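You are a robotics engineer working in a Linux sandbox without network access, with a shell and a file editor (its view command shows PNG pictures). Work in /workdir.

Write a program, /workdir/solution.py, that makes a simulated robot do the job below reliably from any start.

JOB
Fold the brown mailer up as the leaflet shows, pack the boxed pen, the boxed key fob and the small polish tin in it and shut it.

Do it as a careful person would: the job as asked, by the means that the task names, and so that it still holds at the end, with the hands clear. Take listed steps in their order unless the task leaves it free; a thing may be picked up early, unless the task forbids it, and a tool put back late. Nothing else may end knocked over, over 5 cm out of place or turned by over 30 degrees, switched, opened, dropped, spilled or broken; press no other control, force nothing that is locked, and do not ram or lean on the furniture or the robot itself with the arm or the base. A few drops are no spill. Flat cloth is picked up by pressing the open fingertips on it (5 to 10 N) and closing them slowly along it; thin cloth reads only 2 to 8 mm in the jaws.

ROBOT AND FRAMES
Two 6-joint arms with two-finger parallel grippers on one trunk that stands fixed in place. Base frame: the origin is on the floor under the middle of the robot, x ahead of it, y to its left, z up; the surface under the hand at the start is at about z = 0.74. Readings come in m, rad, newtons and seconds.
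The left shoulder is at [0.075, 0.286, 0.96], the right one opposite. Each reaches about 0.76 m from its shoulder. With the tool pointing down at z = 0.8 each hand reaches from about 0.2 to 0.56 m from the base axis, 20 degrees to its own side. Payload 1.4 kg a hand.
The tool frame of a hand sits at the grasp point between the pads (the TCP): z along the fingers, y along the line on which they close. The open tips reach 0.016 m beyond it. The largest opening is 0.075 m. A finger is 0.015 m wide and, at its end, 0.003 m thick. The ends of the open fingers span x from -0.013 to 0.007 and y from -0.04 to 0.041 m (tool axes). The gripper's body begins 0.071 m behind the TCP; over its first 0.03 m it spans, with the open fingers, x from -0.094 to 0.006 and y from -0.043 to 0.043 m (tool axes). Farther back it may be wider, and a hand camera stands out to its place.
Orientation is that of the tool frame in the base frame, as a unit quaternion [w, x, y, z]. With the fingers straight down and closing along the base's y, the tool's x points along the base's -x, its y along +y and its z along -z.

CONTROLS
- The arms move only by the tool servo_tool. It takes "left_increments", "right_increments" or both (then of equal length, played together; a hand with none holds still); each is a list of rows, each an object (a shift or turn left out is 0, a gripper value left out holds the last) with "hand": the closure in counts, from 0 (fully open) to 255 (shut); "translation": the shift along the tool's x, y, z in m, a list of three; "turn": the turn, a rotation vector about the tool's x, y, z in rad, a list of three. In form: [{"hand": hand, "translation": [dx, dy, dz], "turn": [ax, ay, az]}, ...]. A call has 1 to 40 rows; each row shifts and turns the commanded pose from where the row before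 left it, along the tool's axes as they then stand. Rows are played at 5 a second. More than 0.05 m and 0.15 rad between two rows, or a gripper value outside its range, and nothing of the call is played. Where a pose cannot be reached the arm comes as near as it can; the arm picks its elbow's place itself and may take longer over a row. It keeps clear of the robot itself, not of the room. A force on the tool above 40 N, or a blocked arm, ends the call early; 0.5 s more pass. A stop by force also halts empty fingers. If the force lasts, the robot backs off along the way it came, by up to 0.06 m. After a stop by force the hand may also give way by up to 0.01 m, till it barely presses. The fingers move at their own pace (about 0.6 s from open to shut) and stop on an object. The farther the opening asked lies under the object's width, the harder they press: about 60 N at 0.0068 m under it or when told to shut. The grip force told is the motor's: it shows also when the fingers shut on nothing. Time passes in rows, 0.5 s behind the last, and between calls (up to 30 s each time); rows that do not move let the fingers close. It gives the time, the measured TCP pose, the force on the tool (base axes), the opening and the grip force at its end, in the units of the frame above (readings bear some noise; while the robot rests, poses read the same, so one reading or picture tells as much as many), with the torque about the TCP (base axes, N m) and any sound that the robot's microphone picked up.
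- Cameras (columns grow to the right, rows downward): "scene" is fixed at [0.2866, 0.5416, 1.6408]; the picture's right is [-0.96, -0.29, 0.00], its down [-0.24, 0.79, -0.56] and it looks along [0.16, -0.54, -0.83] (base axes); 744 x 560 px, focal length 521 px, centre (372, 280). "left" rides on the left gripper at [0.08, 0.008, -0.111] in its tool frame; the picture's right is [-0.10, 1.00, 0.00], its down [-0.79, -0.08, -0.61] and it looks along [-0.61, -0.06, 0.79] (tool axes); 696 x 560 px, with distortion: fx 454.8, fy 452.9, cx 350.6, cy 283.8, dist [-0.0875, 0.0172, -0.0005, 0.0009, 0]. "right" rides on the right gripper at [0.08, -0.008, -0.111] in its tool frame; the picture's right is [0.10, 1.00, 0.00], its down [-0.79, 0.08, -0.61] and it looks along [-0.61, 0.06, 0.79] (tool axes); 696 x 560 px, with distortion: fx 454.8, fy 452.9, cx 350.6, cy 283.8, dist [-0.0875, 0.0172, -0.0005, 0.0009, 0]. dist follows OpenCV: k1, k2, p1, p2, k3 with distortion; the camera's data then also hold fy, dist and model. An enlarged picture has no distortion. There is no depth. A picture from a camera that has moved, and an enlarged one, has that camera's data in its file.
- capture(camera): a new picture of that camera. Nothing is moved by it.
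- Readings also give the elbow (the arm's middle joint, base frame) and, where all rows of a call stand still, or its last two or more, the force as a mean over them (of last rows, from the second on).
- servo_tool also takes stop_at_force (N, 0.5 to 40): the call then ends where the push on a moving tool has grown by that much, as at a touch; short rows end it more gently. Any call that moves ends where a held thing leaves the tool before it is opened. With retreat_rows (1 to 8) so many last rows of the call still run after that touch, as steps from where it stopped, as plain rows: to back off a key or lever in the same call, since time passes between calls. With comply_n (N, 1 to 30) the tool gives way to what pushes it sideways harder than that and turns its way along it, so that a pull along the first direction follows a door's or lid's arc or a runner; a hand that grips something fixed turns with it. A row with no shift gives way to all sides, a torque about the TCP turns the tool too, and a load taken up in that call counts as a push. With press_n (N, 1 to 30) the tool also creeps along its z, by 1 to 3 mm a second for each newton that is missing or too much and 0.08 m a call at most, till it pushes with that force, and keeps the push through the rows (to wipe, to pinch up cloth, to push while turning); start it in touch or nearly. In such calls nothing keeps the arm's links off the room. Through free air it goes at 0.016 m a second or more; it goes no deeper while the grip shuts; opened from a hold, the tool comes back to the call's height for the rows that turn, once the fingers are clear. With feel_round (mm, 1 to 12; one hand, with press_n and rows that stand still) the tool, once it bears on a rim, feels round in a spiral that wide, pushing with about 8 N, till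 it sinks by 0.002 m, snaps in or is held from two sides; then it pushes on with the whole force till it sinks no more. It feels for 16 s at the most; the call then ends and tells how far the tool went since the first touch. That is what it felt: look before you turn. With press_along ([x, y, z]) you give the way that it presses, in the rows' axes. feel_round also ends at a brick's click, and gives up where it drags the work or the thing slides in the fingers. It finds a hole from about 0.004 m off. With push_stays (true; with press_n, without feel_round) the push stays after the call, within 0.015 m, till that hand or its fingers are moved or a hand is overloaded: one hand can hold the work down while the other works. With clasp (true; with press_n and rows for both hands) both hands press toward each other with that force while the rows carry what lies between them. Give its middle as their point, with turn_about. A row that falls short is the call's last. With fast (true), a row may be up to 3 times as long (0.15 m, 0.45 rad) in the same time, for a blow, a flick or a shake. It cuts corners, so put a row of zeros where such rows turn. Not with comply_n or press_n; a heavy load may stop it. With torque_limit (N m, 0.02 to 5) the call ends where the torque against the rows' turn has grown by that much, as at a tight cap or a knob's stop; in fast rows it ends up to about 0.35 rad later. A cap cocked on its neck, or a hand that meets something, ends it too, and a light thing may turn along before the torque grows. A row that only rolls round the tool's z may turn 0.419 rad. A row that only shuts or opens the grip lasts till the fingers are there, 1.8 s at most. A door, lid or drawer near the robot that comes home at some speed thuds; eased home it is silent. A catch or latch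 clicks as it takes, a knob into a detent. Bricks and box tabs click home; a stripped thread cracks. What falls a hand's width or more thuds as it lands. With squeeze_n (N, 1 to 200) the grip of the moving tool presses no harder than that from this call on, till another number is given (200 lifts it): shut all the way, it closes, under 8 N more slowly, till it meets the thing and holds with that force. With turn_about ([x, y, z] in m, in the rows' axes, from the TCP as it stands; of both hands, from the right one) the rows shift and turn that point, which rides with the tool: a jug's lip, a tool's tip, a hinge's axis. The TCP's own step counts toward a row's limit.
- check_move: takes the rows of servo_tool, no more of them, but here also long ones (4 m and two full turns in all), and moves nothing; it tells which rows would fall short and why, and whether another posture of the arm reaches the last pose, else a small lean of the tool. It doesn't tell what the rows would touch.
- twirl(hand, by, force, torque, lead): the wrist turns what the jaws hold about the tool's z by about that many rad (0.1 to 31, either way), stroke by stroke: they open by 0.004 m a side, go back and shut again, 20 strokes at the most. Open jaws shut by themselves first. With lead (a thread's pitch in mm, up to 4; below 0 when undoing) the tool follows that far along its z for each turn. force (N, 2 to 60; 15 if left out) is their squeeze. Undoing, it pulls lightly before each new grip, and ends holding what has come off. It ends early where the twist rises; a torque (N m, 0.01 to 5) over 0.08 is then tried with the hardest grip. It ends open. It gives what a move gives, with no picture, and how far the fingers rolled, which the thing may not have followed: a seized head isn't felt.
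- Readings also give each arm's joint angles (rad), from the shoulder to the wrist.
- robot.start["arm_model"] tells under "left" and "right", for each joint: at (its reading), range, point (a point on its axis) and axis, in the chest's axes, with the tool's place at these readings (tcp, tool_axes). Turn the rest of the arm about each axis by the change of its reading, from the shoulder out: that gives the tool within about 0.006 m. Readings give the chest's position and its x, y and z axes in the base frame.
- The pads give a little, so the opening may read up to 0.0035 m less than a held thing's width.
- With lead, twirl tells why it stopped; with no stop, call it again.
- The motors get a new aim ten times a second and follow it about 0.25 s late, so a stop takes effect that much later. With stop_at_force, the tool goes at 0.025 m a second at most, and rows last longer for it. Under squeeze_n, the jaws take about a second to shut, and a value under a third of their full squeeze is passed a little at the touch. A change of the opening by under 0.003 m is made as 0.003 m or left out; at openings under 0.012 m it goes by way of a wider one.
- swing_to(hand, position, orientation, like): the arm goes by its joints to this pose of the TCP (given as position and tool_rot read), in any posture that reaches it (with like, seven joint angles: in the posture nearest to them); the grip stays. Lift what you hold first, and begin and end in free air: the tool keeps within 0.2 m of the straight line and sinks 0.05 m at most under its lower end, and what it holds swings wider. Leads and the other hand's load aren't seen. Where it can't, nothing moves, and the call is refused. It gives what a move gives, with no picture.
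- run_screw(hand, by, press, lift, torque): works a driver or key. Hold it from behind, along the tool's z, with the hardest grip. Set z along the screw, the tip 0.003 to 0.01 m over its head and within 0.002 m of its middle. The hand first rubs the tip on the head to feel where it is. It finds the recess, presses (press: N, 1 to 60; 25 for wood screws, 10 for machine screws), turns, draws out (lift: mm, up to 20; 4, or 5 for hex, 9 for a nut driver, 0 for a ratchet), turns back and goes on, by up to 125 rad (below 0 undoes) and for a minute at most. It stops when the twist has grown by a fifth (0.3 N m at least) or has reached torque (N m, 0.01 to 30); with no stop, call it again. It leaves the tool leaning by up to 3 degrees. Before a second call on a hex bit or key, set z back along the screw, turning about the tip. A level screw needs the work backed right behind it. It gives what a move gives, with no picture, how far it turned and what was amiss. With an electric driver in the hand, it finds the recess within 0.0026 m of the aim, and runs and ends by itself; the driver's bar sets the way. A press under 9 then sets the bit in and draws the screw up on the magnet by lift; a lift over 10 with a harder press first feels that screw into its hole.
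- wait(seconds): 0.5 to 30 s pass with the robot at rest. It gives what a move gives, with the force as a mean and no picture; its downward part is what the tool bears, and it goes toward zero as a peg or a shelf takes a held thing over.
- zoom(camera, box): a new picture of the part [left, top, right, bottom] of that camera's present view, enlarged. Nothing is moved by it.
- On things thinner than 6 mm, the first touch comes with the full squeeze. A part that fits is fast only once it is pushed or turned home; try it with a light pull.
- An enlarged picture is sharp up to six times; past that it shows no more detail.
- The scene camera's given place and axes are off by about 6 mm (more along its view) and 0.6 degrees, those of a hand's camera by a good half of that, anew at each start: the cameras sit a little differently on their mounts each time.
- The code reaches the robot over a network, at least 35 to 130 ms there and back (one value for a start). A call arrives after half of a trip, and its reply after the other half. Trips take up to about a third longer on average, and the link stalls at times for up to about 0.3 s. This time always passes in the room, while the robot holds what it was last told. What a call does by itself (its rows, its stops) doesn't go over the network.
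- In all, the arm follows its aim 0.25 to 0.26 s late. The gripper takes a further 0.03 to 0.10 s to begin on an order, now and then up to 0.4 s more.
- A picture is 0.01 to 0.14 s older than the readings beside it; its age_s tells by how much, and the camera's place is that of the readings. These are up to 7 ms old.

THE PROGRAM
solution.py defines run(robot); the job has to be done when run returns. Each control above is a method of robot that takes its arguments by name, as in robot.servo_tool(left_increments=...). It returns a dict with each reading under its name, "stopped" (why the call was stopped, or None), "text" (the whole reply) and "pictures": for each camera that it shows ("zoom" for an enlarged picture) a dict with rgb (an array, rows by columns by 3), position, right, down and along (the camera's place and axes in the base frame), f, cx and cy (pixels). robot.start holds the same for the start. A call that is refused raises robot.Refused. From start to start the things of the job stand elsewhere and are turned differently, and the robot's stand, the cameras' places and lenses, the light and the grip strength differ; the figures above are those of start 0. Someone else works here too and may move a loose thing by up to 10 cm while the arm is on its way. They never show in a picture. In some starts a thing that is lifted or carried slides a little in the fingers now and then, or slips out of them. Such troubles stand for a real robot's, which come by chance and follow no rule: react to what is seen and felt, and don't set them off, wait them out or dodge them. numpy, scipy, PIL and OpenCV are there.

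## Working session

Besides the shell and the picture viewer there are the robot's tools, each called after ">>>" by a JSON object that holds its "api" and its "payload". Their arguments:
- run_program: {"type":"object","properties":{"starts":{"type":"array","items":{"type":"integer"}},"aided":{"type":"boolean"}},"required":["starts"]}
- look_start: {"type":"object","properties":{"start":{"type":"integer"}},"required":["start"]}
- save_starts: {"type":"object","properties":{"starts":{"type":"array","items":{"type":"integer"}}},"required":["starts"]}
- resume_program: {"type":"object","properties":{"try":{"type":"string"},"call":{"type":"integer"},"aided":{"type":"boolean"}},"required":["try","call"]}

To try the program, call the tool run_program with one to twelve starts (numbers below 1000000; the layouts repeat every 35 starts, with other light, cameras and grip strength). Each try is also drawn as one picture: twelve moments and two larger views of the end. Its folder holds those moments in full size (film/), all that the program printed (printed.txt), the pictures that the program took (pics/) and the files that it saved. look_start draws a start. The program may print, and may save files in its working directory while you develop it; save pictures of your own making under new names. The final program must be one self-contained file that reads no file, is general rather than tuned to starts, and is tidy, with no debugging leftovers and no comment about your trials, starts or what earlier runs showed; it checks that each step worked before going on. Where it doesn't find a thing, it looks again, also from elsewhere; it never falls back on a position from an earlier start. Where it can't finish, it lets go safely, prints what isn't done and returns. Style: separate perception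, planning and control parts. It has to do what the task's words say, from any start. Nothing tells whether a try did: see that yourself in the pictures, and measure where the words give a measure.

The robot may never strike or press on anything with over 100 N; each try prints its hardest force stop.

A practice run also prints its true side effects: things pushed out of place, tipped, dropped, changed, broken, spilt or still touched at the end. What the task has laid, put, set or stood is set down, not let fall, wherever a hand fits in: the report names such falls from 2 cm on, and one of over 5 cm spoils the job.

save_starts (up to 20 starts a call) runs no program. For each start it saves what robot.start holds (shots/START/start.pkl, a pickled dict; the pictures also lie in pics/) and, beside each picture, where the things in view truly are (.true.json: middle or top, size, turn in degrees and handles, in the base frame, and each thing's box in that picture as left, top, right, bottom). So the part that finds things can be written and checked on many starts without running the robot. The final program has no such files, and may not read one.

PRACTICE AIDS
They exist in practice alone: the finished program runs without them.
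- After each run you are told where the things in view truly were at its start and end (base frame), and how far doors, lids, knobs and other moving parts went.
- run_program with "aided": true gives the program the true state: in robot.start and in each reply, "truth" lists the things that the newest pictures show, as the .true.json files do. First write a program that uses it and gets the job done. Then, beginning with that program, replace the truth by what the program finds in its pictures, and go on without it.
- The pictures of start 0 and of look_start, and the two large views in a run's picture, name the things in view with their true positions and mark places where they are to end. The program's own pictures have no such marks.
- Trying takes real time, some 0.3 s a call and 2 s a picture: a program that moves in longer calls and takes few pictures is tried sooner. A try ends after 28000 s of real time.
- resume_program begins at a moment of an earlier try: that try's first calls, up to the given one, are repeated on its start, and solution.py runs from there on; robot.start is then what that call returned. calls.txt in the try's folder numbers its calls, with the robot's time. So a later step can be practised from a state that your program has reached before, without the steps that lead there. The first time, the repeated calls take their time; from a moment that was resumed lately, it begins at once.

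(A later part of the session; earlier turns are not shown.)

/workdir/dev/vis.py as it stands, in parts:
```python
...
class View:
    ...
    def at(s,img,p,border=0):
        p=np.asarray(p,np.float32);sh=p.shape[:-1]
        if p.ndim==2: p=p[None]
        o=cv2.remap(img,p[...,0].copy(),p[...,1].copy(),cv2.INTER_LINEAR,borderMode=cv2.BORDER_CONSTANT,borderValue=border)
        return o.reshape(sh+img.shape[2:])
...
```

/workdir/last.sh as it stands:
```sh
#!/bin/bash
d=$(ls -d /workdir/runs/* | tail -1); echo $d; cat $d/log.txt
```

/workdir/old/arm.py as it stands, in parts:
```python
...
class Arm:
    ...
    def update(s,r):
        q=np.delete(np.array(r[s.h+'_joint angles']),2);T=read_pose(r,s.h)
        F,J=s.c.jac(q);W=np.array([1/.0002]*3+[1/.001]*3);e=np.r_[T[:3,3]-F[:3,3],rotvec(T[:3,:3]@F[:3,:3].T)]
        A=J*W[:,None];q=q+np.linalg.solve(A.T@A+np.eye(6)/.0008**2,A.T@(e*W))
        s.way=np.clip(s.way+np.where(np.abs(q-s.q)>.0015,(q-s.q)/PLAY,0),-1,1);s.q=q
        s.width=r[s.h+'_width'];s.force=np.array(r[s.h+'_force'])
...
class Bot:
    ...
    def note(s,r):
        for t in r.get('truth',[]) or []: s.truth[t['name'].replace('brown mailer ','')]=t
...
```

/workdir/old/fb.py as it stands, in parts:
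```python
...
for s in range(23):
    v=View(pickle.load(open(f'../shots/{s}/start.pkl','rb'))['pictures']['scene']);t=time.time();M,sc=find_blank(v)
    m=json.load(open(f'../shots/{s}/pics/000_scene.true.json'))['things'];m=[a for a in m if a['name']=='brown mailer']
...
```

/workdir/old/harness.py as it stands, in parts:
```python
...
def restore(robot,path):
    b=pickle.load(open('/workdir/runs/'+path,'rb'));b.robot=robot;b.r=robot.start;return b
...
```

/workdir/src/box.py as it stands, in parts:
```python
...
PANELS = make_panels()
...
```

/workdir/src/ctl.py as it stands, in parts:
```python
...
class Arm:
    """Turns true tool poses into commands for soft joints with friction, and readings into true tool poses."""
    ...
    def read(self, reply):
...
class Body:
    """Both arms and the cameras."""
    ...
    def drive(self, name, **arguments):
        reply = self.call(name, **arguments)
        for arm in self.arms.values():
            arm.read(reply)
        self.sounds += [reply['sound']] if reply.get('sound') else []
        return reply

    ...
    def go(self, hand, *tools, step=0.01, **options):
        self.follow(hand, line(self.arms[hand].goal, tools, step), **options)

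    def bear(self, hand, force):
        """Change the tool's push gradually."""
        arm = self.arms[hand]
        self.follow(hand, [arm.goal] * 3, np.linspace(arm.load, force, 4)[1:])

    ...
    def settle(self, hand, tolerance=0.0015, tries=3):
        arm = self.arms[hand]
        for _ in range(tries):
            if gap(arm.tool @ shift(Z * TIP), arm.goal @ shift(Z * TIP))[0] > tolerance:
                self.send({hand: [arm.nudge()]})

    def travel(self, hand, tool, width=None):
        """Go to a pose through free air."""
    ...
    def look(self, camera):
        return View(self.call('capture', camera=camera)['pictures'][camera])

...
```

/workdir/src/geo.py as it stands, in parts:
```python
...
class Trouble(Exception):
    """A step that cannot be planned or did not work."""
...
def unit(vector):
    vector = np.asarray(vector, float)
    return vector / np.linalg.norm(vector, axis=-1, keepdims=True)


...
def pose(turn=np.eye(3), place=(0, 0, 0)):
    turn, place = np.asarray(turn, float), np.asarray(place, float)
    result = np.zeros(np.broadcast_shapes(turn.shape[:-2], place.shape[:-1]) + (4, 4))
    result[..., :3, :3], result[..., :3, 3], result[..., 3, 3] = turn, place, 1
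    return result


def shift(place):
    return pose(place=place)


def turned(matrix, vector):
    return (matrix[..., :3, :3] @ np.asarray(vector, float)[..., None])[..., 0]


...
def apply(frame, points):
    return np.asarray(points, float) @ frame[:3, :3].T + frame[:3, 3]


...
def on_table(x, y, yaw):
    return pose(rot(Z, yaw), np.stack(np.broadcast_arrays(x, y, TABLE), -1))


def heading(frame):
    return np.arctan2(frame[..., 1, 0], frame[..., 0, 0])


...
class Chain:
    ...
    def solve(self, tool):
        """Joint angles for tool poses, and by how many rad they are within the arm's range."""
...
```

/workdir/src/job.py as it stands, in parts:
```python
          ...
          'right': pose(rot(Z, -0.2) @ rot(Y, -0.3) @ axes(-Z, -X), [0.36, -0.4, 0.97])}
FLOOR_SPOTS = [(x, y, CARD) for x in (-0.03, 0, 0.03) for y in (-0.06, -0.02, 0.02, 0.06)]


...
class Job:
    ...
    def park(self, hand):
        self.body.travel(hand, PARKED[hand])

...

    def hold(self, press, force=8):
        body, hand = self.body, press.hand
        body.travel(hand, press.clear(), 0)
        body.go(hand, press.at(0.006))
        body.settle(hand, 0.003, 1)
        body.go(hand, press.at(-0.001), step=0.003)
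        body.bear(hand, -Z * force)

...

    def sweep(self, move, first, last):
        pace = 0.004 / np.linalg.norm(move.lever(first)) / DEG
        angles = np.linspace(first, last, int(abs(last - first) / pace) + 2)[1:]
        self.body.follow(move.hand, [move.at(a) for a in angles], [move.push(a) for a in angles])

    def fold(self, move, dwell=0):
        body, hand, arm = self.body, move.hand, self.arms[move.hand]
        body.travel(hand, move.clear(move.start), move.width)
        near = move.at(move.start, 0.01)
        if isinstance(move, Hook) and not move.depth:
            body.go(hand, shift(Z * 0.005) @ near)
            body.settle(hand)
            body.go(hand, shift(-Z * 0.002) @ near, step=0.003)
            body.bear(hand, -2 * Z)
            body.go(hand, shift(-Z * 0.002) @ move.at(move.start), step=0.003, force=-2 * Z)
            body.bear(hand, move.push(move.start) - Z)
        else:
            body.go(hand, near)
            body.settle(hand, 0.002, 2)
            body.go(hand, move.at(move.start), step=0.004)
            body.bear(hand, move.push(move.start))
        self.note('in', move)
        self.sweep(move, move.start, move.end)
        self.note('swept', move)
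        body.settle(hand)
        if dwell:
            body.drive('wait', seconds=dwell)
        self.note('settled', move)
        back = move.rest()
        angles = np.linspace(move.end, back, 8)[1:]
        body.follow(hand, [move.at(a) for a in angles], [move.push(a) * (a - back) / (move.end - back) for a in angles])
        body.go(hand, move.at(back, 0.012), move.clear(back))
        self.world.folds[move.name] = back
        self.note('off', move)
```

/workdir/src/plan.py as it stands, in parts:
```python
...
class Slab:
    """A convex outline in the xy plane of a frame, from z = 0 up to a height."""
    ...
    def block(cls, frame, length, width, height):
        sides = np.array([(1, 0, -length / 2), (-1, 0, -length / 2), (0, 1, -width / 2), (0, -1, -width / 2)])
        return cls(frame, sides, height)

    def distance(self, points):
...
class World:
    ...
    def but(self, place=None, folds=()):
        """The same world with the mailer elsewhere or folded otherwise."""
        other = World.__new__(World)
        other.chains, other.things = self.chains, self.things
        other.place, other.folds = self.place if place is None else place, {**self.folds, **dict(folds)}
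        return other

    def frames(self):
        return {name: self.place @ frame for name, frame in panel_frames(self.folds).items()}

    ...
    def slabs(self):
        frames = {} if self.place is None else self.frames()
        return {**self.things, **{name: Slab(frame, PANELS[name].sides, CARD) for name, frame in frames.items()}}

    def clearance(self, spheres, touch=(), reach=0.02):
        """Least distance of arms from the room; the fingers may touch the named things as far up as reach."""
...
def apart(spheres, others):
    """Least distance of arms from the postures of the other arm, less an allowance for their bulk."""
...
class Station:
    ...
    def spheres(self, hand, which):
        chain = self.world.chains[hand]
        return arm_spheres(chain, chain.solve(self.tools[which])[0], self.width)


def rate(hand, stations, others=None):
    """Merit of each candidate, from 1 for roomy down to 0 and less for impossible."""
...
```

```bash
cd /workdir; python3 - <<'E'
p='src/moves.py';s=open(p).read()
s=s.replace("STIFFNESS = 0.6\n","STIFFNESS = 0.6\nHOLDING = 10\n")
s=s.replace('''    def stations(self):
        touch = [name for''','''    def strain(self, move):
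        """How near the mailer is to spinning or tipping under this hold during the other hand's move."""
        place, worst = self.worlds[0].place, 0
        for point, force in move.loads():
            point, force = apply(inv(place), point), turned(inv(place), force)
            moment = np.cross(point - self.spot, force)
            bearing = self.spot[..., 0] + moment[..., 1] / (HOLDING - force[2])
            worst = np.maximum(worst, np.abs(moment[..., 2]) + 10 * np.maximum(np.abs(bearing) - 0.045, 0))
        return worst

    def stations(self):
        touch = [name for''')
s=s.replace('''    def lever(self, angle):''','''    def loads(self):
        return [(apply(self.world_at(a).frames()[self.carrier], self.spot), self.push(a)) for a in self.angles()]

    def lever(self, angle):''')
s=s.replace("scores = np.where(both > GOOD_ENOUGH, both + holder.liking + one.liking, -np.inf)","scores = np.where(both > GOOD_ENOUGH, both + holder.liking + one.liking - holder.strain(one), -np.inf)")
s=s.replace("result, top = (None, None, -1), -np.inf","result, top = (None, None, -np.inf), -np.inf").replace("return None, None, -1","return None, None, -np.inf")
s=s.replace("top, result = scores.max(), (one, holder.pick(scores.argmax()), both[scores.argmax()])","top, result = scores.max(), (one, holder.pick(scores.argmax()), scores.max())")
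s+='''

FLOOR_SPOTS = [(x, y) for x in (-0.03, -0.01, 0.01, 0.03) for y in (-0.08, -0.03, 0.03, 0.08)]
GAP_TO_HOOK = 0.007


def side_spots(hand):
    return [(x, y * SIGN[hand]) for x in (-0.035, -0.015, 0.015, 0.035) for y in (0.12, 0.14)]


def free_edges(name):
    """Who may take a wall by which edge: hand, panel, spots on its edge and the way outward there."""
    if name == 'back wall':
        return [('left', 'left lid wing', [(0.2372, 0.112), (0.2345, 0.1195)], (0.94, 0.34))]
    if name == 'front wall':
        return [(hand, name, [(-0.1315, y) for y in (-0.075, -0.04, 0.04, 0.075)], (-1, 0)) for hand in HANDS]
    side = name.split()[0]
    return [(side, f'{side} inner wall', [(x, 0.249 * SIGN[side]) for x in (0, -0.03, 0.03)], (0, SIGN[side]))]


def wall_moves(world, name, peak):
    """The next moves towards bending a wall to the peak angle, each with the spots where the other hand may hold."""
    options = []
    for hand, carrier, spots, outward in free_edges(name):
        raised = apply(world.frames()[carrier], np.r_[spots[0], 0])[2] - TABLE
        if raised < GAP_TO_HOOK:
            end, depth, width, holds = 40 if carrier == name else 30, 0, OPEN, FLOOR_SPOTS
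        elif world.folds[name] < 35 or peak < 110:
            end, depth, width, holds = min(peak, 100), 0.012, OPEN, FLOOR_SPOTS
        else:
            end, depth, width, holds = peak, 0.012, 0.032, FLOOR_SPOTS + side_spots(OTHER[hand])
        options.append((Hook(hand, world, name, carrier, end, spots, outward, depth, width), holds))
    return options


def ear_moves(world, name, peak):
    side, end, _ = name.split()
    spots = np.array([(0.1, 0.142), (0.115, 0.135)]) * [1 if end == 'back' else -1, SIGN[side]]
    return [(Push(side, world, name, name, peak, spots), FLOOR_SPOTS + side_spots(OTHER[side]))]


def places_between(first, last, count):
    ends = [(*place[:2, 3], heading(place)) for place in (first, last)]
    return on_table(*np.linspace(*ends, count).T)


def drag_presses(world, goal):
    """A press for each hand with which the two drag the mailer to the goal."""
    worlds = [world.but(place) for place in places_between(world.place, goal, 3)]
    presses, others = {}, None
    for hand in HANDS[::-1]:
        spots = [(x, y * SIGN[hand]) for x in (0, 0.035) for y in (0.07, 0.14, 0.21)]
        presses[hand], _ = best([Press(hand, worlds, spots, [-abs(abs(y) - 0.14) - x for x, y in spots])], others)
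        if presses[hand] is None:
            raise Trouble(f'the {hand} hand cannot drag the mailer')
        others = presses[hand].swept()
    return presses
'''
open(p,'w').write(s)

p='src/job.py';s=open(p).read()
s=s.replace("FLOOR_SPOTS = [(x, y, CARD) for x in (-0.03, 0, 0.03) for y in (-0.06, -0.02, 0.02, 0.06)]\n","")
a=s.index("    def hold(self");b=s.index("    def sweep(")
s=s[:a]+'''    holder = None

    def make_room(self, move):
        """Park the other arm if it is in the way of the move."""
        other = OTHER[move.hand]
        if apart(move.swept(), self.arms[other].spheres()).min() < 0.015:
            self.park(other)

    def press(self, press, force):
        body, hand, place = self.body, press.hand, self.world.place
        self.make_room(press)
        body.travel(hand, press.clear(place), 0)
        body.go(hand, press.at(place, 0.006))
        body.settle(hand, 0.003, 1)
        body.go(hand, press.at(place, -0.001), step=0.003)
        body.bear(hand, -Z * force)

    def lift_off(self, hand):
        lifted = shift(Z * 0.01) @ self.arms[hand].goal
        self.body.bear(hand, np.zeros(3))
        self.body.go(hand, lifted, lifted @ shift(-Z * 0.04))

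    def let_go(self):
        holder, self.holder = self.holder, None
        if holder:
            self.lift_off(holder.hand)

    def drag(self, goal):
        self.let_go()
        presses = drag_presses(self.world, goal)
        for press in presses.values():
            self.tell(press)
            self.press(press, 5)
        start = self.world.place
        count = int(max(gap(start @ shift(Y * y), goal @ shift(Y * y))[0] for y in (-0.2, 0.2)) / 0.008) + 4
        aims = {}
        for hand, press in presses.items():
            path = [press.at(place, -0.001) for place in places_between(start, goal, count)]
            pull = 2 * unit(path[-1][:3, 3] - path[0][:3, 3]) - 5 * Z
            aims[hand] = self.arms[hand].aims(path + path[-1:], [pull] * count + [-5 * Z])
        self.body.send(aims)
        self.world.place = goal
        for hand in HANDS:
            self.lift_off(hand)

    def brace(self, options):
        """Choose among the moves, and hold the mailer for it unless the present hold will do."""
        if self.holder:
            hand = self.holder.hand
            held = self.arms[hand].spheres()
            usable = [move for move, spots in options if move.hand != hand and tuple(self.holder.spot[:2]) in spots
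                      and min(world.clearance(held, self.holder.stations()[0].touch) for world in move.worlds()) > 0.006]
            move, quality = best(usable, held)
            if move and quality - self.holder.strain(move) > 0.3:
                return move
        pairs = [best_pair(move, Press(OTHER[move.hand], move.worlds(), spots)) for move, spots in options]
        move, holder, quality = max(pairs, key=lambda pair: pair[2])
        if move is None:
            raise Trouble(f'no way to fold the {options[0][0].name}')
        self.let_go()
        self.tell(holder, quality)
        self.press(holder, HOLDING)
        self.holder = holder
        return move

    def crease(self, name, moves, least, aim):
        """Bend a panel until it stays at the least angle or more."""
        peak = aim / KEPT_SHARE + ELASTIC
        for _ in range(7):
            if self.world.folds[name] >= least:
                return
            move = self.brace(moves(self.world, name, peak))
            self.tell(move)
            self.fold(move)
            self.sync(move.hand)
            if move.end == peak:
                peak = min(peak + max(aim - self.world.folds[name] - 2, 0) / KEPT_SHARE, peak + 20, 178)
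        raise Trouble(f'the {name} does not stay folded')

'''+s[b:]
s=s.replace("def fold(self, move, dwell=0):","def fold(self, move):").replace("        if dwell:\n            body.drive('wait', seconds=dwell)\n","")
s=s.replace("        self.note('in', move)\n","").replace("        self.note('swept', move)\n","")
open(p,'w').write(s)
p='dev/lab.py';s=open(p).read()
s=s.replace("        if cam: s.body.look(cam)\n","        if cam: s.body.look(cam)\n        if cam!='scene': s.body.look('scene')\n")
s=s.replace("            if n in s.spy.fresh: s.world.folds[n]=t[n]['now']","            if n in t: s.world.folds[n]=t[n]['now']")
s=s.replace("' '.join('%s%s%.0f'%(SHORT[n],'=' if n in s.spy.fresh else '~',t[n]['now']) for n in PANELS if n in t and abs(t[n]['now'])>.9)","' '.join('%s%s%.0f'%(SHORT[n],'=' if n in s.spy.fresh else '~',t[n]['now']) for n in PANELS if n in t and abs(t[n]['now'])>1.5)")
open(p,'w').write(s)
E
cat > solution.py <<'E'
import sys; sys.path.insert(0,'/workdir/dev')
from lab import *
@quiet
def run(robot):
    j=restore(robot,'027_start17/ck_cal.pkl');w=j.world
    j.drag(on_table(.37,.14,15*DEG));j.sync();j.note('dragged');j.save('drag')
    j.crease('back wall',wall_moves,80,85);j.save('back')
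    j.crease('front wall',wall_moves,80,85);j.save('front')
    for s in HANDS:
        for e in ('back','front'): j.crease(f'{s} {e} ear',ear_moves,75,84);j.save(s+e)
E
cat > dev/dry.py <<'E'
"runs solution.run against an ideal robot, to catch errors before a real try"
import sys,os,numpy as np,pickle;sys.path.insert(0,'/workdir');sys.path.insert(0,'/workdir/dev')
os.makedirs('/tmp/dry',exist_ok=True);os.chdir('/tmp/dry')
import lab;from lab import *
class R:
    start={};Refused=KeyError
def send(s,aims,widths=(),**o):
    s.robot.n+=1;s.robot.clock+=.5+.2*len(next(iter(aims.values())))
    for h in aims:
        a=s.arms[h]
        if h in dict(widths): a.opening=a.width=dict(widths)[h][-1]
        m=min(a.chain.solve(a.goal)[1],1)
        if m<0: print('UNREACH',h,m)
Body.send=send;Arm.tool=property(lambda s:s.goal);Body.look=lambda s,c:None;Body.drive=lambda s,*a,**k:{}
Lab.sync=lambda s,*a,**k:None;Lab.note=lambda s,*a,**k:None
import solution;solution.run(R());print(open('log.txt').read()[-int(sys.argv[1]) if len(sys.argv)>1 else -2500:])
E
python3 dev/dry.py
```

```text
EXC TypeError("unsupported operand type(s) for +=: 'function' and 'float'")
Press right  0 z [  0.   0. -10.] x [-1.5  9.9  0. ] spot [   0. -140.    3.] f  
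  File "/workdir/src/ctl.py", line 178, in travel
    self.follow(hand, list(arm.chain.tool(joints)), width=width)
    ~~~~~~~~~~~^^^^^^^^^^^^^^^^^^^^^^^^^^^^^^^^^^^^^^^^^^^^^^^^^
  File "/workdir/src/ctl.py", line 151, in follow
    self.send({hand: aims}, {} if width is None else {hand: np.broadcast_to(width, len(path))}, **options)
    ~~~~~~~~~^^^^^^^^^^^^^^^^^^^^^^^^^^^^^^^^^^^^^^^^^^^^^^^^^^^^^^^^^^^^^^^^^^^^^^^^^^^^^^^^^^^^^^^^^^^^^
  File "/workdir/dev/dry.py", line 8, in send
    s.robot.n+=1;s.robot.clock+=.5+.2*len(next(iter(aims.values())))
                 ^^^^^^^^^^^^^^^^^^^^^^^^^^^^^^^^^^^^^^^^^^^^^^^^^^^
TypeError: unsupported operand type(s) for +=: 'function' and 'float'

real 2
```

```bash
cd /workdir; sed -i "s/s.clock=r.get('clock',getattr(s,'clock',0))/s.clock=r.get('clock',s.__dict__.get('clock',0))/" dev/lab.py; python3 dev/dry.py
```

```text
Press right  0 z [  0.   0. -10.] x [-1.5  9.9  0. ] spot [   0. -140.    3.] f  
Press left  0 z [  0.   0. -10.] x [-9.3  3.7  0. ] spot [  0. 140.   3.] f  
CK drag 48
Press right  0 z [ 1.5  1.5 -9.8] x [ 6.5 -7.6 -0.2] spot [-10.  30.   3.] f  0.59
Hook left back wall 30 z [-0.7 -3.  -9.5] x [ 3.7 -8.9  2.5] spot [234.5 119.5   0. ] f 0.8 
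Press right  0 z [ 3.   3.  -9.1] x [-5.9  8.1  0.7] spot [-30.  30.   3.] f  0.64
Hook left back wall 100 z [  0.   0. -10.] x [ -0.9 -10.    0. ] spot [234.5 119.5   0. ] f 0.5 
Press right  0 z [ 3.   7.  -6.4] x [-9.5  1.5 -2.8] spot [ -15. -140.    3.] f  0.47
Hook left back wall 154 z [-0.7 -7.3 -6.8] x [-2.8  6.7 -6.9] spot [234.5 119.5   0. ] f 0.0 
CK back 88
Press left  0 z [ 1.6 -5.9 -7.9] x [-9.9 -0.6 -1.5] spot [-30.  30.   3.] f  0.61
Hook right front wall 40 z [ 2.4  1.7 -9.6] x [ 0.4 -9.8 -1.7] spot [-131.5  -75.     0. ] f 0.8 
Press right  0 z [ 2.6  5.5 -7.9] x [-9.6  0.5 -2.8] spot [-10. -80.   3.] f  0.51
Hook left front wall 100 z [ 2.2 -5.  -8.4] x [ 1.3  8.7 -4.8] spot [-131.5  -40.     0. ] f 0.0 
Press right  0 z [ 2.6  5.5 -7.9] x [ 1.1 -8.3 -5.4] spot [  35. -140.    3.] f  0.68
Hook left front wall 154 z [ 2.6 -0.  -9.7] x [-0. 10. -0.] spot [-131.5   40.     0. ] f 0.0 
CK front 129
Press right  0 z [ 1.5  1.5 -9.8] x [-9.7 -1.7 -1.8] spot [-30. -80.   3.] f  0.51
Push left left back ear 152 z [ 5.7 -1.5 -8.1] x [5.  8.5 1.9] spot [115. 135.   0.] f 0.0 
CK leftback 143
Push left left front ear 152 z [ 0.8 -3.  -9.5] x [-9.8  1.4 -1.3] spot [-115.  135.    0.] f 0.0 
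CK leftfront 150
Press left  0 z [ 1.6 -5.9 -7.9] x [-9.9 -0.6 -1.5] spot [-30. -30.   3.] f  0.51
Push right right back ear 152 z [ 5.7  1.5 -8.1] x [-3.9  9.2 -1. ] spot [ 115. -135.    0.] f 0.0 
CK rightback 163
Push right right front ear 152 z [ 5.3  3.4 -7.8] x [-6.2 -4.7 -6.3] spot [-115. -135.    0.] f 0.6 
CK rightfront 170
real 23
```

>>> {"api": "resume_program", "payload": {"try": "runs/027_start17", "call": 35, "aided": true}}

```text
start 17: the program ran to its end; ended at 119 s after 15 calls; force stops 0; side effects: none; picture: runs/029_start17/film.png
truly, at the start (base frame, m): brown mailer middle [0.341, 0.09, 0.741], turned -69.0 degrees; boxed pen middle [0.413, -0.265, 0.766], turned -139.0 degrees; brown mailer inside top [0.345, 0.092, 0.743], turned -69.0 degrees; boxed key fob middle [0.37, -0.329, 0.766], turned -139.0 degrees; small polish tin middle [0.29, -0.226, 0.766], turned -139.0 degrees; brown mailer front wall middle [0.251, 0.055, 0.741], turned to 0.0 degrees (shut 90.0, open 0.0); order board middle [0.365, -0.267, 0.749], turned -139.0 degrees; brown mailer right front ear middle [0.299, -0.064, 0.741], turned to -0.0 degrees (shut 90.0, open 0.0); brown mailer right outer wall middle [0.392, -0.039, 0.741], turned to 0.0 degrees (shut 90.0, open 0.0); brown mailer left front ear middle [0.206, 0.174, 0.741], turned to -0.0 degrees (shut 90.0, open 0.0); brown mailer right inner wall middle [0.42, -0.111, 0.741], turned to 0.0 degrees (shut 90.0, open 0.0); brown mailer right wall top middle [0.406, -0.076, 0.741], turned to 0.0 degrees (shut 90.0, open 0.0); brown mailer back wall middle [0.432, 0.125, 0.741], turned to -0.0 degrees (shut 90.0, open 0.0); brown mailer left outer wall middle [0.291, 0.219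, 0.741], turned to 0.0 degrees (shut 90.0, open 0.0); brown mailer right back ear middle [0.477, 0.006, 0.741], turned to 0.0 degrees (shut 90.0, open 0.0); brown mailer left wall top middle [0.276, 0.256, 0.741], turned to 0.0 degrees (shut 90.0, open 0.0)
truly, at the end (base frame, m): brown mailer middle [0.366, 0.132, 0.742], turned -73.0 degrees; boxed pen middle [0.413, -0.265, 0.766], turned -139.0 degrees; brown mailer inside top [0.37, 0.133, 0.743], turned -73.0 degrees; boxed key fob middle [0.37, -0.329, 0.766], turned -139.0 degrees; small polish tin middle [0.29, -0.226, 0.766], turned -139.0 degrees; brown mailer right outer wall middle [0.407, -0.001, 0.741], turned to -0.0 degrees (shut 90.0, open 0.0); brown mailer left outer wall middle [0.324, 0.264, 0.742], turned to 0.0 degrees (shut 90.0, open 0.0); brown mailer left wall top middle [0.313, 0.301, 0.742], turned to 0.0 degrees (shut 90.0, open 0.0); brown mailer right wall top middle [0.419, -0.038, 0.742], turned to 0.0 degrees (shut 90.0, open 0.0); brown mailer left inner wall middle [0.301, 0.338, 0.742], turned to -0.0 degrees (shut 90.0, open 0.0); brown mailer right inner wall middle [0.43, -0.075, 0.742], turned to -0.0 degrees (shut 90.0, open 0.0); brown mailer left back ear middle [0.419, 0.282, 0.742], turned to 0.0 degrees (shut 90.0, open 0.0); brown mailer right back ear middle [0.495, 0.038, 0.742], turned to 0.0 degrees (shut 90.0, open 0.0); brown mailer right front ear middle [0.312, -0.019, 0.742], turned to 0.0 degrees (shut 90.0, open 0.0); brown mailer left front ear middle [0.236, 0.225, 0.742], turned to 0.0 degrees (shut 90.0, open 0.0); brown mailer back wall middle [0.458, 0.161, 0.741], turned to -0.0 degrees (shut 90.0, open 0.0)
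truly, parts that move: brown mailer front wall turns from 90 (shut) to 0 (open) degrees: 0 at the start, 0 to 0 on the way, 0 at the end; brown mailer right front ear turns from 90 (shut) to 0 (open) degrees: -0 at the start, -0 to -0 on the way, 0 at the end; brown mailer right outer wall turns from 90 (shut) to 0 (open) degrees: 0 at the start, 0 to 0 on the way, -0 at the end; brown mailer left front ear turns from 90 (shut) to 0 (open) degrees: -0 at the start, -0 to -0 on the way, 0 at the end; brown mailer right inner wall turns from 90 (shut) to 0 (open) degrees: 0 at the start, 0 to 0 on the way, -0 at the end; brown mailer right wall top turns from 90 (shut) to 0 (open) degrees: 0 at the start, 0 to 0 on the way, 0 at the end; brown mailer back wall turns from 90 (shut) to 0 (open) degrees: -0 at the start, -0 to -0 on the way, -0 at the end; brown mailer left outer wall turns from 90 (shut) to 0 (open) degrees: 0 at the start, 0 to 0 on the way, 0 at the end
EXC Trouble('no way to fold the back wall')
```

```bash
cd /workdir; ./last.sh | cut -c1-150
```

```text
/workdir/runs/029_start17
Press right  0 z [  0.   0. -10.] x [-1.5  9.9  0. ] spot [   0. -140.    3.] f  
Press left  0 z [  0.   0. -10.] x [-9.3  3.7  0. ] spot [  0. 140.   3.] f  
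  dragged 50 119s  (0.366 0.132 0.742 y17 t0) 
CK drag 50
  File "solution.py", line 7, in run
    j.crease('back wall',wall_moves,80,85);j.save('back')
    ~~~~~~~~^^^^^^^^^^^^^^^^^^^^^^^^^^^^^^
  File "/workdir/src/job.py", line 136, in crease
    move = self.brace(moves(self.world, name, peak))
  File "/workdir/src/job.py", line 123, in brace
    raise Trouble(f'no way to fold the {options[0][0].name}')
geo.Trouble: no way to fold the back wall

real 36
```

```bash
cd /workdir; cat >> dev/lab.py <<'E'
def load(path):
    d,n,truth=pickle.load(open('/workdir/runs/'+path,'rb'));j=Lab.__new__(Lab);j.__dict__.update(d);j.truth=truth;return j
def why(move,n=4,others=None):
    "the limiting item of the best candidates"
    h=move.hand;st=move.stations();ch=st[0].world.chains[h];sol=[ch.solve(s.tools) for s in st];mg=np.min([m for q,m in sol],0)
    me=rate(h,st,others);print('cands',len(mg),'reachable',(mg>.05).sum(),'ok',(me>GOOD_ENOUGH).sum())
    for k in np.argsort(-np.where(mg>.05,2+me,mg))[:n]:
        items=[]
        for i,s in enumerate(st):
            sp=s.spheres(h,k);spared=DEPTHS>TIP-s.reach
            for name,sl in {**s.world.slabs(),'stand':STAND}.items():
                d=sl.distance(sp)+(spared if name in s.touch else 0)-RADII+(name=='stand')*(DEPTHS<-.5);items.append((d.min(),i,name,DEPTHS[d.argmin()]))
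            d=sp[:,2]-TABLE-RADII+(spared if 'table' in s.touch else 0);items.append((d.min(),i,'table',DEPTHS[d.argmin()]))
        R=st[0].world.place[:3,:3].T@st[0].tools[k][:3,:3];w=min(items)
        print('  merit %.2f margin %.2f z'%(me[k],mg[k]),R[:,2]*10,'x',R[:,0]*10,'%.4f st%d %s depth %.3f'%w)
E
python3 - <<'E'
import sys;sys.path.insert(0,'dev');from lab import *
j=load('029_start17/ck_drag.pkl');w=j.world;print({k:v for k,v in w.folds.items() if v})
m,sp=wall_moves(w,'back wall',154)[0];why(m);why(Press('right',m.worlds(),sp))
E
```

```text
{}
cands 336 reachable 113 ok 0
  merit 0.20 margin 0.25 z [-1.3 -2.8 -9.5] x [ 1.8 -9.5  2.5] 0.0028 st3 leaflet depth -1.000
  merit 0.20 margin 0.25 z [-1.3 -2.8 -9.5] x [ 1.8 -9.5  2.5] 0.0028 st3 leaflet depth -1.000
  merit 0.10 margin 0.20 z [-2.3 -1.2 -9.7] x [ 1.6 -9.8  0.8] -0.0150 st3 leaflet depth -1.000
  merit 0.10 margin 0.19 z [-2.3 -1.2 -9.7] x [ 1.6 -9.8  0.8] -0.0150 st3 leaflet depth -1.000
cands 16320 reachable 4103 ok 2400
  merit 0.92 margin 0.32 z [ 2.1 -0.6 -9.8] x [-9.3  3.  -2.2] 0.0220 st0 floor depth -0.011
  merit 0.92 margin 0.37 z [ 2.1 -0.6 -9.8] x [-9.3  3.  -2.2] 0.0220 st0 floor depth -0.011
  merit 0.92 margin 0.43 z [ 2.1 -0.6 -9.8] x [-9.3  3.  -2.2] 0.0220 st0 floor depth -0.011
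  merit 0.92 margin 0.32 z [-0.5  2.1 -9.8] x [ 1.7 -9.6 -2.2] 0.0220 st0 floor depth -0.011
```

```bash
cd /workdir; grep -l leaflet shots/*/pics/*.true.json runs/*/pics/*.true.json 2>/dev/null | head -3; grep -h -o '"name": "mailer leaflet[^}]*}' -r shots runs start0 --include=*.json | head -3
cat > dev/top.py <<'E'
import sys,pickle;sys.path.insert(0,'/workdir/dev');from lab import *
ims=[]
for s in map(int,sys.argv[1:]):
    st=pickle.load(open(f'shots/{s}/start.pkl','rb'));v=View(st['pictures']['scene'])
    g=.003;Xs,Ys=np.meshgrid(np.arange(1.2,0,-g),np.arange(.95,-.65,-g),indexing='ij')
    im=v.at(v.rgb,v.px(apply(inv(v.T),np.stack([Xs,Ys,0*Xs+TABLE],-1)))).copy()
    for x in np.arange(.2,1.2,.2): im[int((1.2-x)/g),::3]=(0,255,255)
    for y in np.arange(-.6,.9,.2): im[::3,int((.95-y)/g)]=(0,255,255) if abs(y)>.01 else (255,0,0)
    cv2.putText(im,str(s),(5,25),0,.8,(255,255,0),2);ims.append(im)
cv2.imwrite('pics/top.png',np.vstack([np.hstack(ims[i:i+3]) for i in range(0,len(ims),3)])[...,::-1])
E
python3 dev/top.py 0 1 3 7 9 12 17 20 22
```

```text
(no output)
```

View /workdir/pics/top.png

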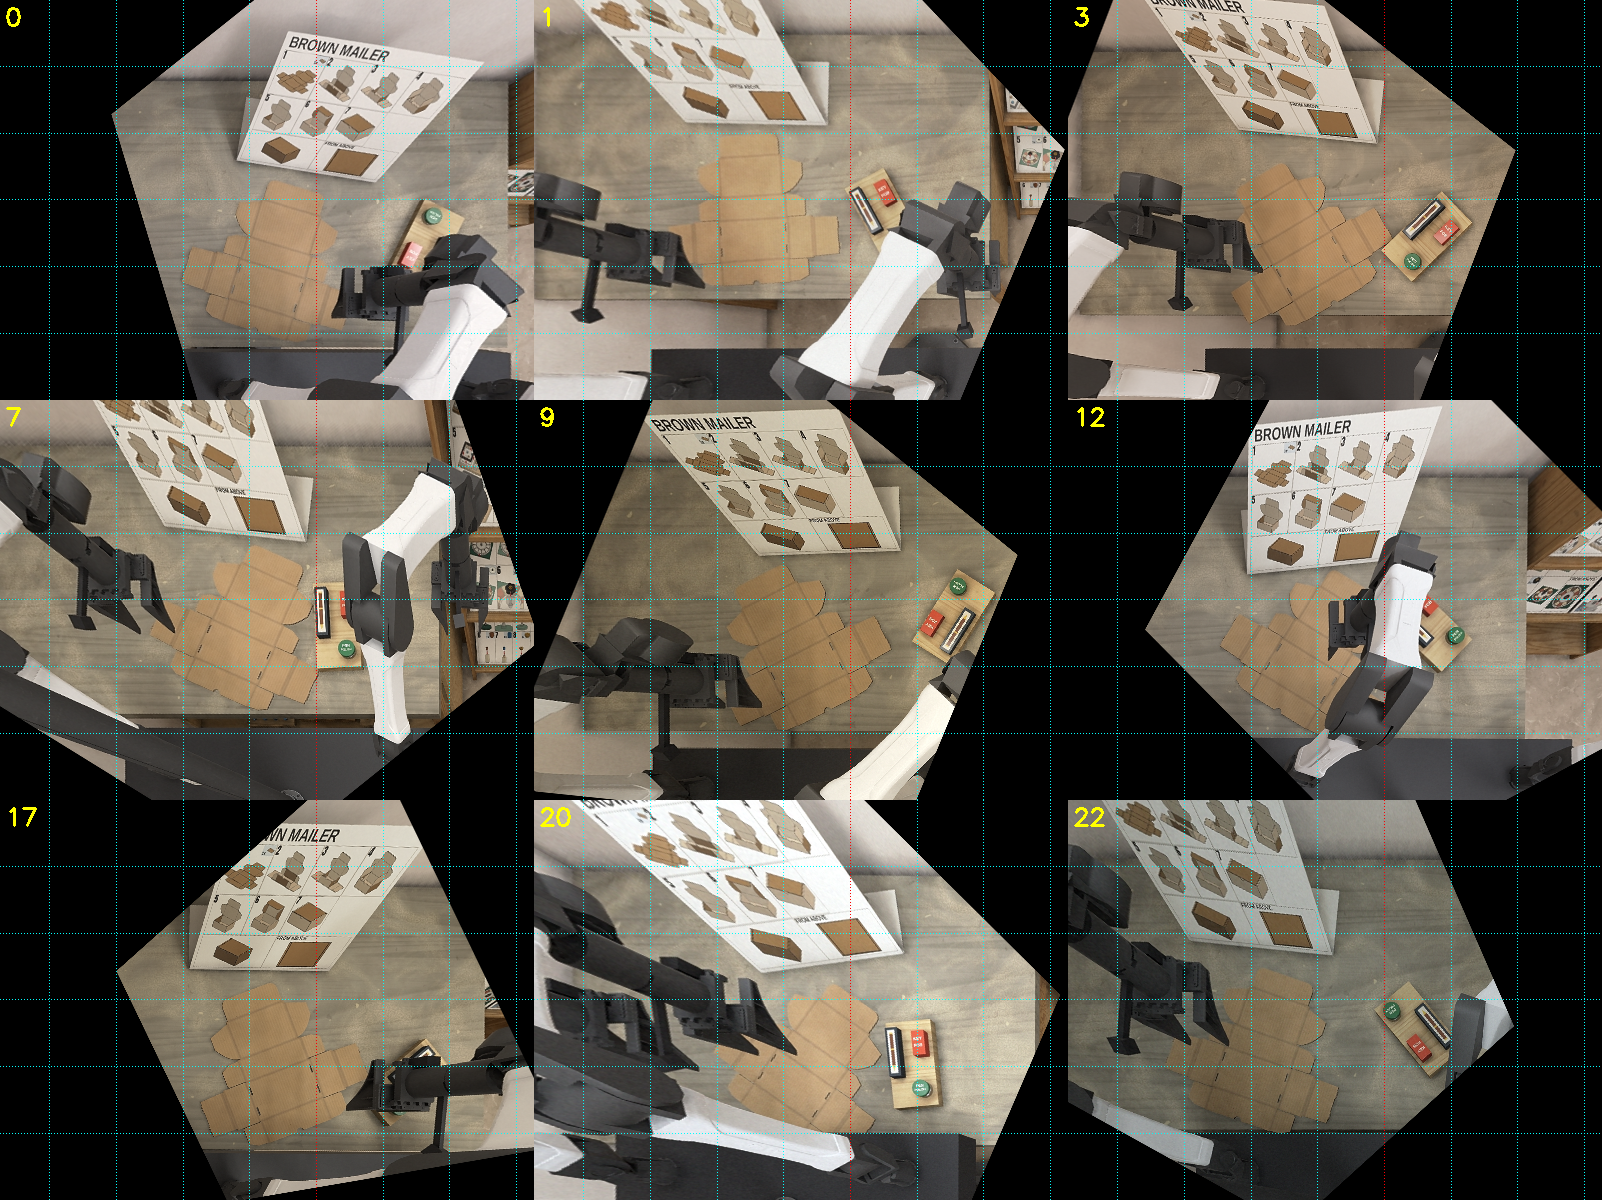

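```bash
cd /workdir; cat >> src/plan.py <<'E'


def outline_of(world):
    """Corners of all panels in the base frame."""
    return np.concatenate([apply(frame, np.c_[PANELS[name].outline, np.zeros(len(PANELS[name].outline))])
                           for name, frame in world.frames().items()])


def backdrop(world):
    """The leaflet leans on its stand behind the blank: a sloping wall from the blank's far end on."""
    foot = [outline_of(world)[:, 0].max() + 0.025, 0, TABLE]
    return Slab.block(pose(rot(Y, -55 * DEG), foot) @ shift([0.15, 0, -0.1]), 0.3, 2, 0.1)
E
sed -i "s/s.world.things\['leaflet'\]=Slab.block(M@shift(\[.5,0,0\]),.26,.5,.3)/s.world.things['leaflet']=backdrop(s.world)/" dev/lab.py
cat > solution.py <<'E'
import sys; sys.path.insert(0,'/workdir/dev')
from lab import *
@quiet
def run(robot):
    j=restore(robot,'029_start17/ck_drag.pkl');w=j.world;w.things['leaflet']=backdrop(w.but(on_table(.341,.09,21*DEG)))
    j.crease('back wall',wall_moves,80,85);j.save('back')
    j.crease('front wall',wall_moves,80,85);j.save('front')
    for s in HANDS:
        for e in ('back','front'): j.crease(f'{s} {e} ear',ear_moves,75,84);j.save(s+e)
E
python3 dev/dry.py 200
```

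```text
8.1] x [-3.5  9.3 -1. ] spot [ 115. -135.    0.] f 0.0 
CK rightback 165
Push right right front ear 152 z [ 5.4  3.2 -7.8] x [-6.3 -4.5 -6.3] spot [-115. -135.    0.] f 0.6 
CK rightfront 172
real 20
```

>>> {"api": "resume_program", "payload": {"try": "runs/029_start17", "call": 50, "aided": true}}

```text
start 17: the program ran to its end; ended at 337 s after 118 calls; force stops 0; side effects: mb box is still touched; picture: runs/030_start17/film.png
truly, at the start (base frame, m): brown mailer middle [0.341, 0.09, 0.741], turned -69.0 degrees; boxed pen middle [0.413, -0.265, 0.766], turned -139.0 degrees; brown mailer inside top [0.345, 0.092, 0.743], turned -69.0 degrees; boxed key fob middle [0.37, -0.329, 0.766], turned -139.0 degrees; small polish tin middle [0.29, -0.226, 0.766], turned -139.0 degrees; brown mailer front wall middle [0.251, 0.055, 0.741], turned to 0.0 degrees (shut 90.0, open 0.0); order board middle [0.365, -0.267, 0.749], turned -139.0 degrees; brown mailer right front ear middle [0.299, -0.064, 0.741], turned to -0.0 degrees (shut 90.0, open 0.0); brown mailer right outer wall middle [0.392, -0.039, 0.741], turned to 0.0 degrees (shut 90.0, open 0.0); brown mailer left front ear middle [0.206, 0.174, 0.741], turned to -0.0 degrees (shut 90.0, open 0.0); brown mailer right inner wall middle [0.42, -0.111, 0.741], turned to 0.0 degrees (shut 90.0, open 0.0); brown mailer right wall top middle [0.406, -0.076, 0.741], turned to 0.0 degrees (shut 90.0, open 0.0); brown mailer back wall middle [0.432, 0.125, 0.741], turned to -0.0 degrees (shut 90.0, open 0.0); brown mailer left outer wall middle [0.291, 0.219, 0.741], turned to 0.0 degrees (shut 90.0, open 0.0); brown mailer right back ear middle [0.477, 0.006, 0.741], turned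 to 0.0 degrees (shut 90.0, open 0.0); brown mailer left wall top middle [0.276, 0.256, 0.741], turned to 0.0 degrees (shut 90.0, open 0.0)
truly, at the end (base frame, m): brown mailer middle [0.366, 0.132, 0.741], turned -73.0 degrees; boxed pen middle [0.413, -0.265, 0.766], turned -139.0 degrees; brown mailer inside top [0.369, 0.133, 0.743], turned -73.0 degrees; boxed key fob middle [0.37, -0.329, 0.766], turned -139.0 degrees; brown mailer left lid wing middle [0.513, 0.302, 0.757], turned to 1.2 degrees (shut 90.0, open 0.0); brown mailer front wall middle [0.273, 0.103, 0.742], turned to 0.0 degrees (shut 90.0, open 0.0); brown mailer left outer wall middle [0.324, 0.264, 0.741], turned to -0.0 degrees (shut 90.0, open 0.0); brown mailer left front ear middle [0.236, 0.225, 0.742], turned to 0.0 degrees (shut 90.0, open 0.0); brown mailer left back ear middle [0.419, 0.282, 0.746], turned to -0.0 degrees (shut 90.0, open 0.0); brown mailer lid middle [0.549, 0.189, 0.757], turned to -0.2 degrees (shut 90.0, open 0.0); brown mailer back wall middle [0.458, 0.161, 0.746], turned to 6.7 degrees (shut 90.0, open 0.0); brown mailer tuck flap middle [0.635, 0.216, 0.768], turned to 0.9 degrees (shut 90.0, open 0.0); brown mailer left wall top middle [0.313, 0.302, 0.742], turned to 0.0 degrees (shut 90.0, open 0.0); brown mailer right outer wall middle [0.407, -0.001, 0.741], turned to -0.0 degrees (shut 90.0, open 0.0); brown mailer left inner wall middle [0.301, 0.338, 0.742], turned to -0.0 degrees (shut 90.0, open 0.0); brown mailer right back ear middle [0.495, 0.038, 0.746], turned to -0.0 degrees (shut 90.0, open 0.0)
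truly, parts that move: brown mailer front wall turns from 90 (shut) to 0 (open) degrees: 0 at the start, 0 to 0 on the way, 0 at the end; brown mailer right front ear turns from 90 (shut) to 0 (open) degrees: -0 at the start, -0 to -0 on the way, 0 at the end; brown mailer right outer wall turns from 90 (shut) to 0 (open) degrees: 0 at the start, 0 to 0 on the way, -0 at the end; brown mailer left front ear turns from 90 (shut) to 0 (open) degrees: -0 at the start, -0 to -0 on the way, 0 at the end; brown mailer right inner wall turns from 90 (shut) to 0 (open) degrees: 0 at the start, 0 to 0 on the way, -0 at the end; brown mailer right wall top turns from 90 (shut) to 0 (open) degrees: 0 at the start, 0 to 0 on the way, 0 at the end; brown mailer back wall turns from 90 (shut) to 0 (open) degrees: -0 at the start, -0 to 23.2 on the way, 6.7 at the end; brown mailer left outer wall turns from 90 (shut) to 0 (open) degrees: 0 at the start, 0 to 0 on the way, -0 at the end
EXC Trouble('the back wall does not stay folded')
```

```bash
cd /workdir; ./last.sh | cut -c1-150
```

```text
/workdir/runs/030_start17
Press right  0 z [ 1.6  1.5 -9.8] x [-6.2  7.8  0.2] spot [-10.  30.   3.] f  1.19
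Hook left back wall 30 z [-0.7 -3.  -9.5] x [-3.7  8.9 -2.5] spot [234.5 119.5   0. ] f 0.8 
  settled 65 143s [-12.7   0.2  -5. ] (0.366 0.132 0.741 y17 t0) BW=3
  off 67 147s [ 0.7  0.6 -2. ] (0.366 0.132 0.741 y17 t0) BW=3
Press right  0 z [ 3.1  2.9 -9.1] x [-3.9 -8.3 -4. ] spot [-30.  30.   3.] f  0.76
Hook left back wall 100 z [-0.2 -2.6 -9.7] x [-0.9 -9.6  2.6] spot [234.5 119.5   0. ] f 0.0 
  settled 86 191s [ 1.7 -0.1  1.3] (0.366 0.132 0.741 y17 t0) 
  off 88 194s [-1.3  3.3 -1.6] (0.366 0.132 0.741 y17 t0) 
Hook left back wall 30 z [-0.7 -3.  -9.5] x [-3.7  8.9 -2.5] spot [234.5 119.5   0. ] f 0.8 
  settled 102 216s [-0.9  0.4 -0.3] (0.366 0.132 0.741 y17 t0) BW=21 L=11 LLWg=10
  off 104 219s [-1.9  1.8 -2.9] (0.366 0.132 0.741 y17 t0) BW=3
Hook left back wall 100 z [-0.2 -2.6 -9.7] x [-0.9 -9.6  2.6] spot [234.5 119.5   0. ] f 0.0 
  settled 117 250s [ 0.8 -0.1 -0.9] (0.366 0.132 0.741 y17 t0) BW=2 L=-2
  off 119 254s [-0.5  0.3 -2.2] (0.366 0.132 0.741 y17 t0) BW=2 L=-2
Hook left back wall 30 z [-0.7 -3.  -9.5] x [-3.7  8.9 -2.6] spot [234.5 119.5   0. ] f 0.8 
  settled 132 274s [-2.5  2.4 -1.9] (0.366 0.132 0.741 y17 t0) BW=22 L=10 LLWg=7
  off 134 277s [-0.1  0.4 -3.3] (0.366 0.132 0.741 y17 t0) BW=4
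Hook left back wall 100 z [-0.2 -2.6 -9.7] x [-0.9 -9.6  2.6] spot [234.5 119.5   0. ] f 0.0 
  settled 147 308s [ 0.2 -0.3  0.5] (0.366 0.132 0.741 y17 t0) BW=4 L=-2
  off 149 312s [ 1.3  0.4 -0.5] (0.366 0.132 0.741 y17 t0) BW=4 L=-2
Hook left back wall 30 z [-0.7 -3.  -9.5] x [-3.7  8.9 -2.6] spot [234.5 119.5   0. ] f 0.8 
  settled 164 333s [-2.2  2.6 -1.3] (0.366 0.132 0.741 y17 t0) BW=23 L=10 LLWg=6
  off 166 337s [-1.   2.2 -4.8] (0.366 0.132 0.741 y17 t0) BW=7
  File "/workdir/dev/lab.py", line 64, in g
    try: f(robot)
         ~^^^^^^^
  File "solution.py", line 6, in run
    j.crease('back wall',wall_moves,80,85);j.save('back')
    ~~~~~~~~^^^^^^^^^^^^^^^^^^^^^^^^^^^^^^
  File "/workdir/src/job.py", line 142, in crease
    raise Trouble(f'the {name} does not stay folded')
geo.Trouble: the back wall does not stay folded

real 230
```

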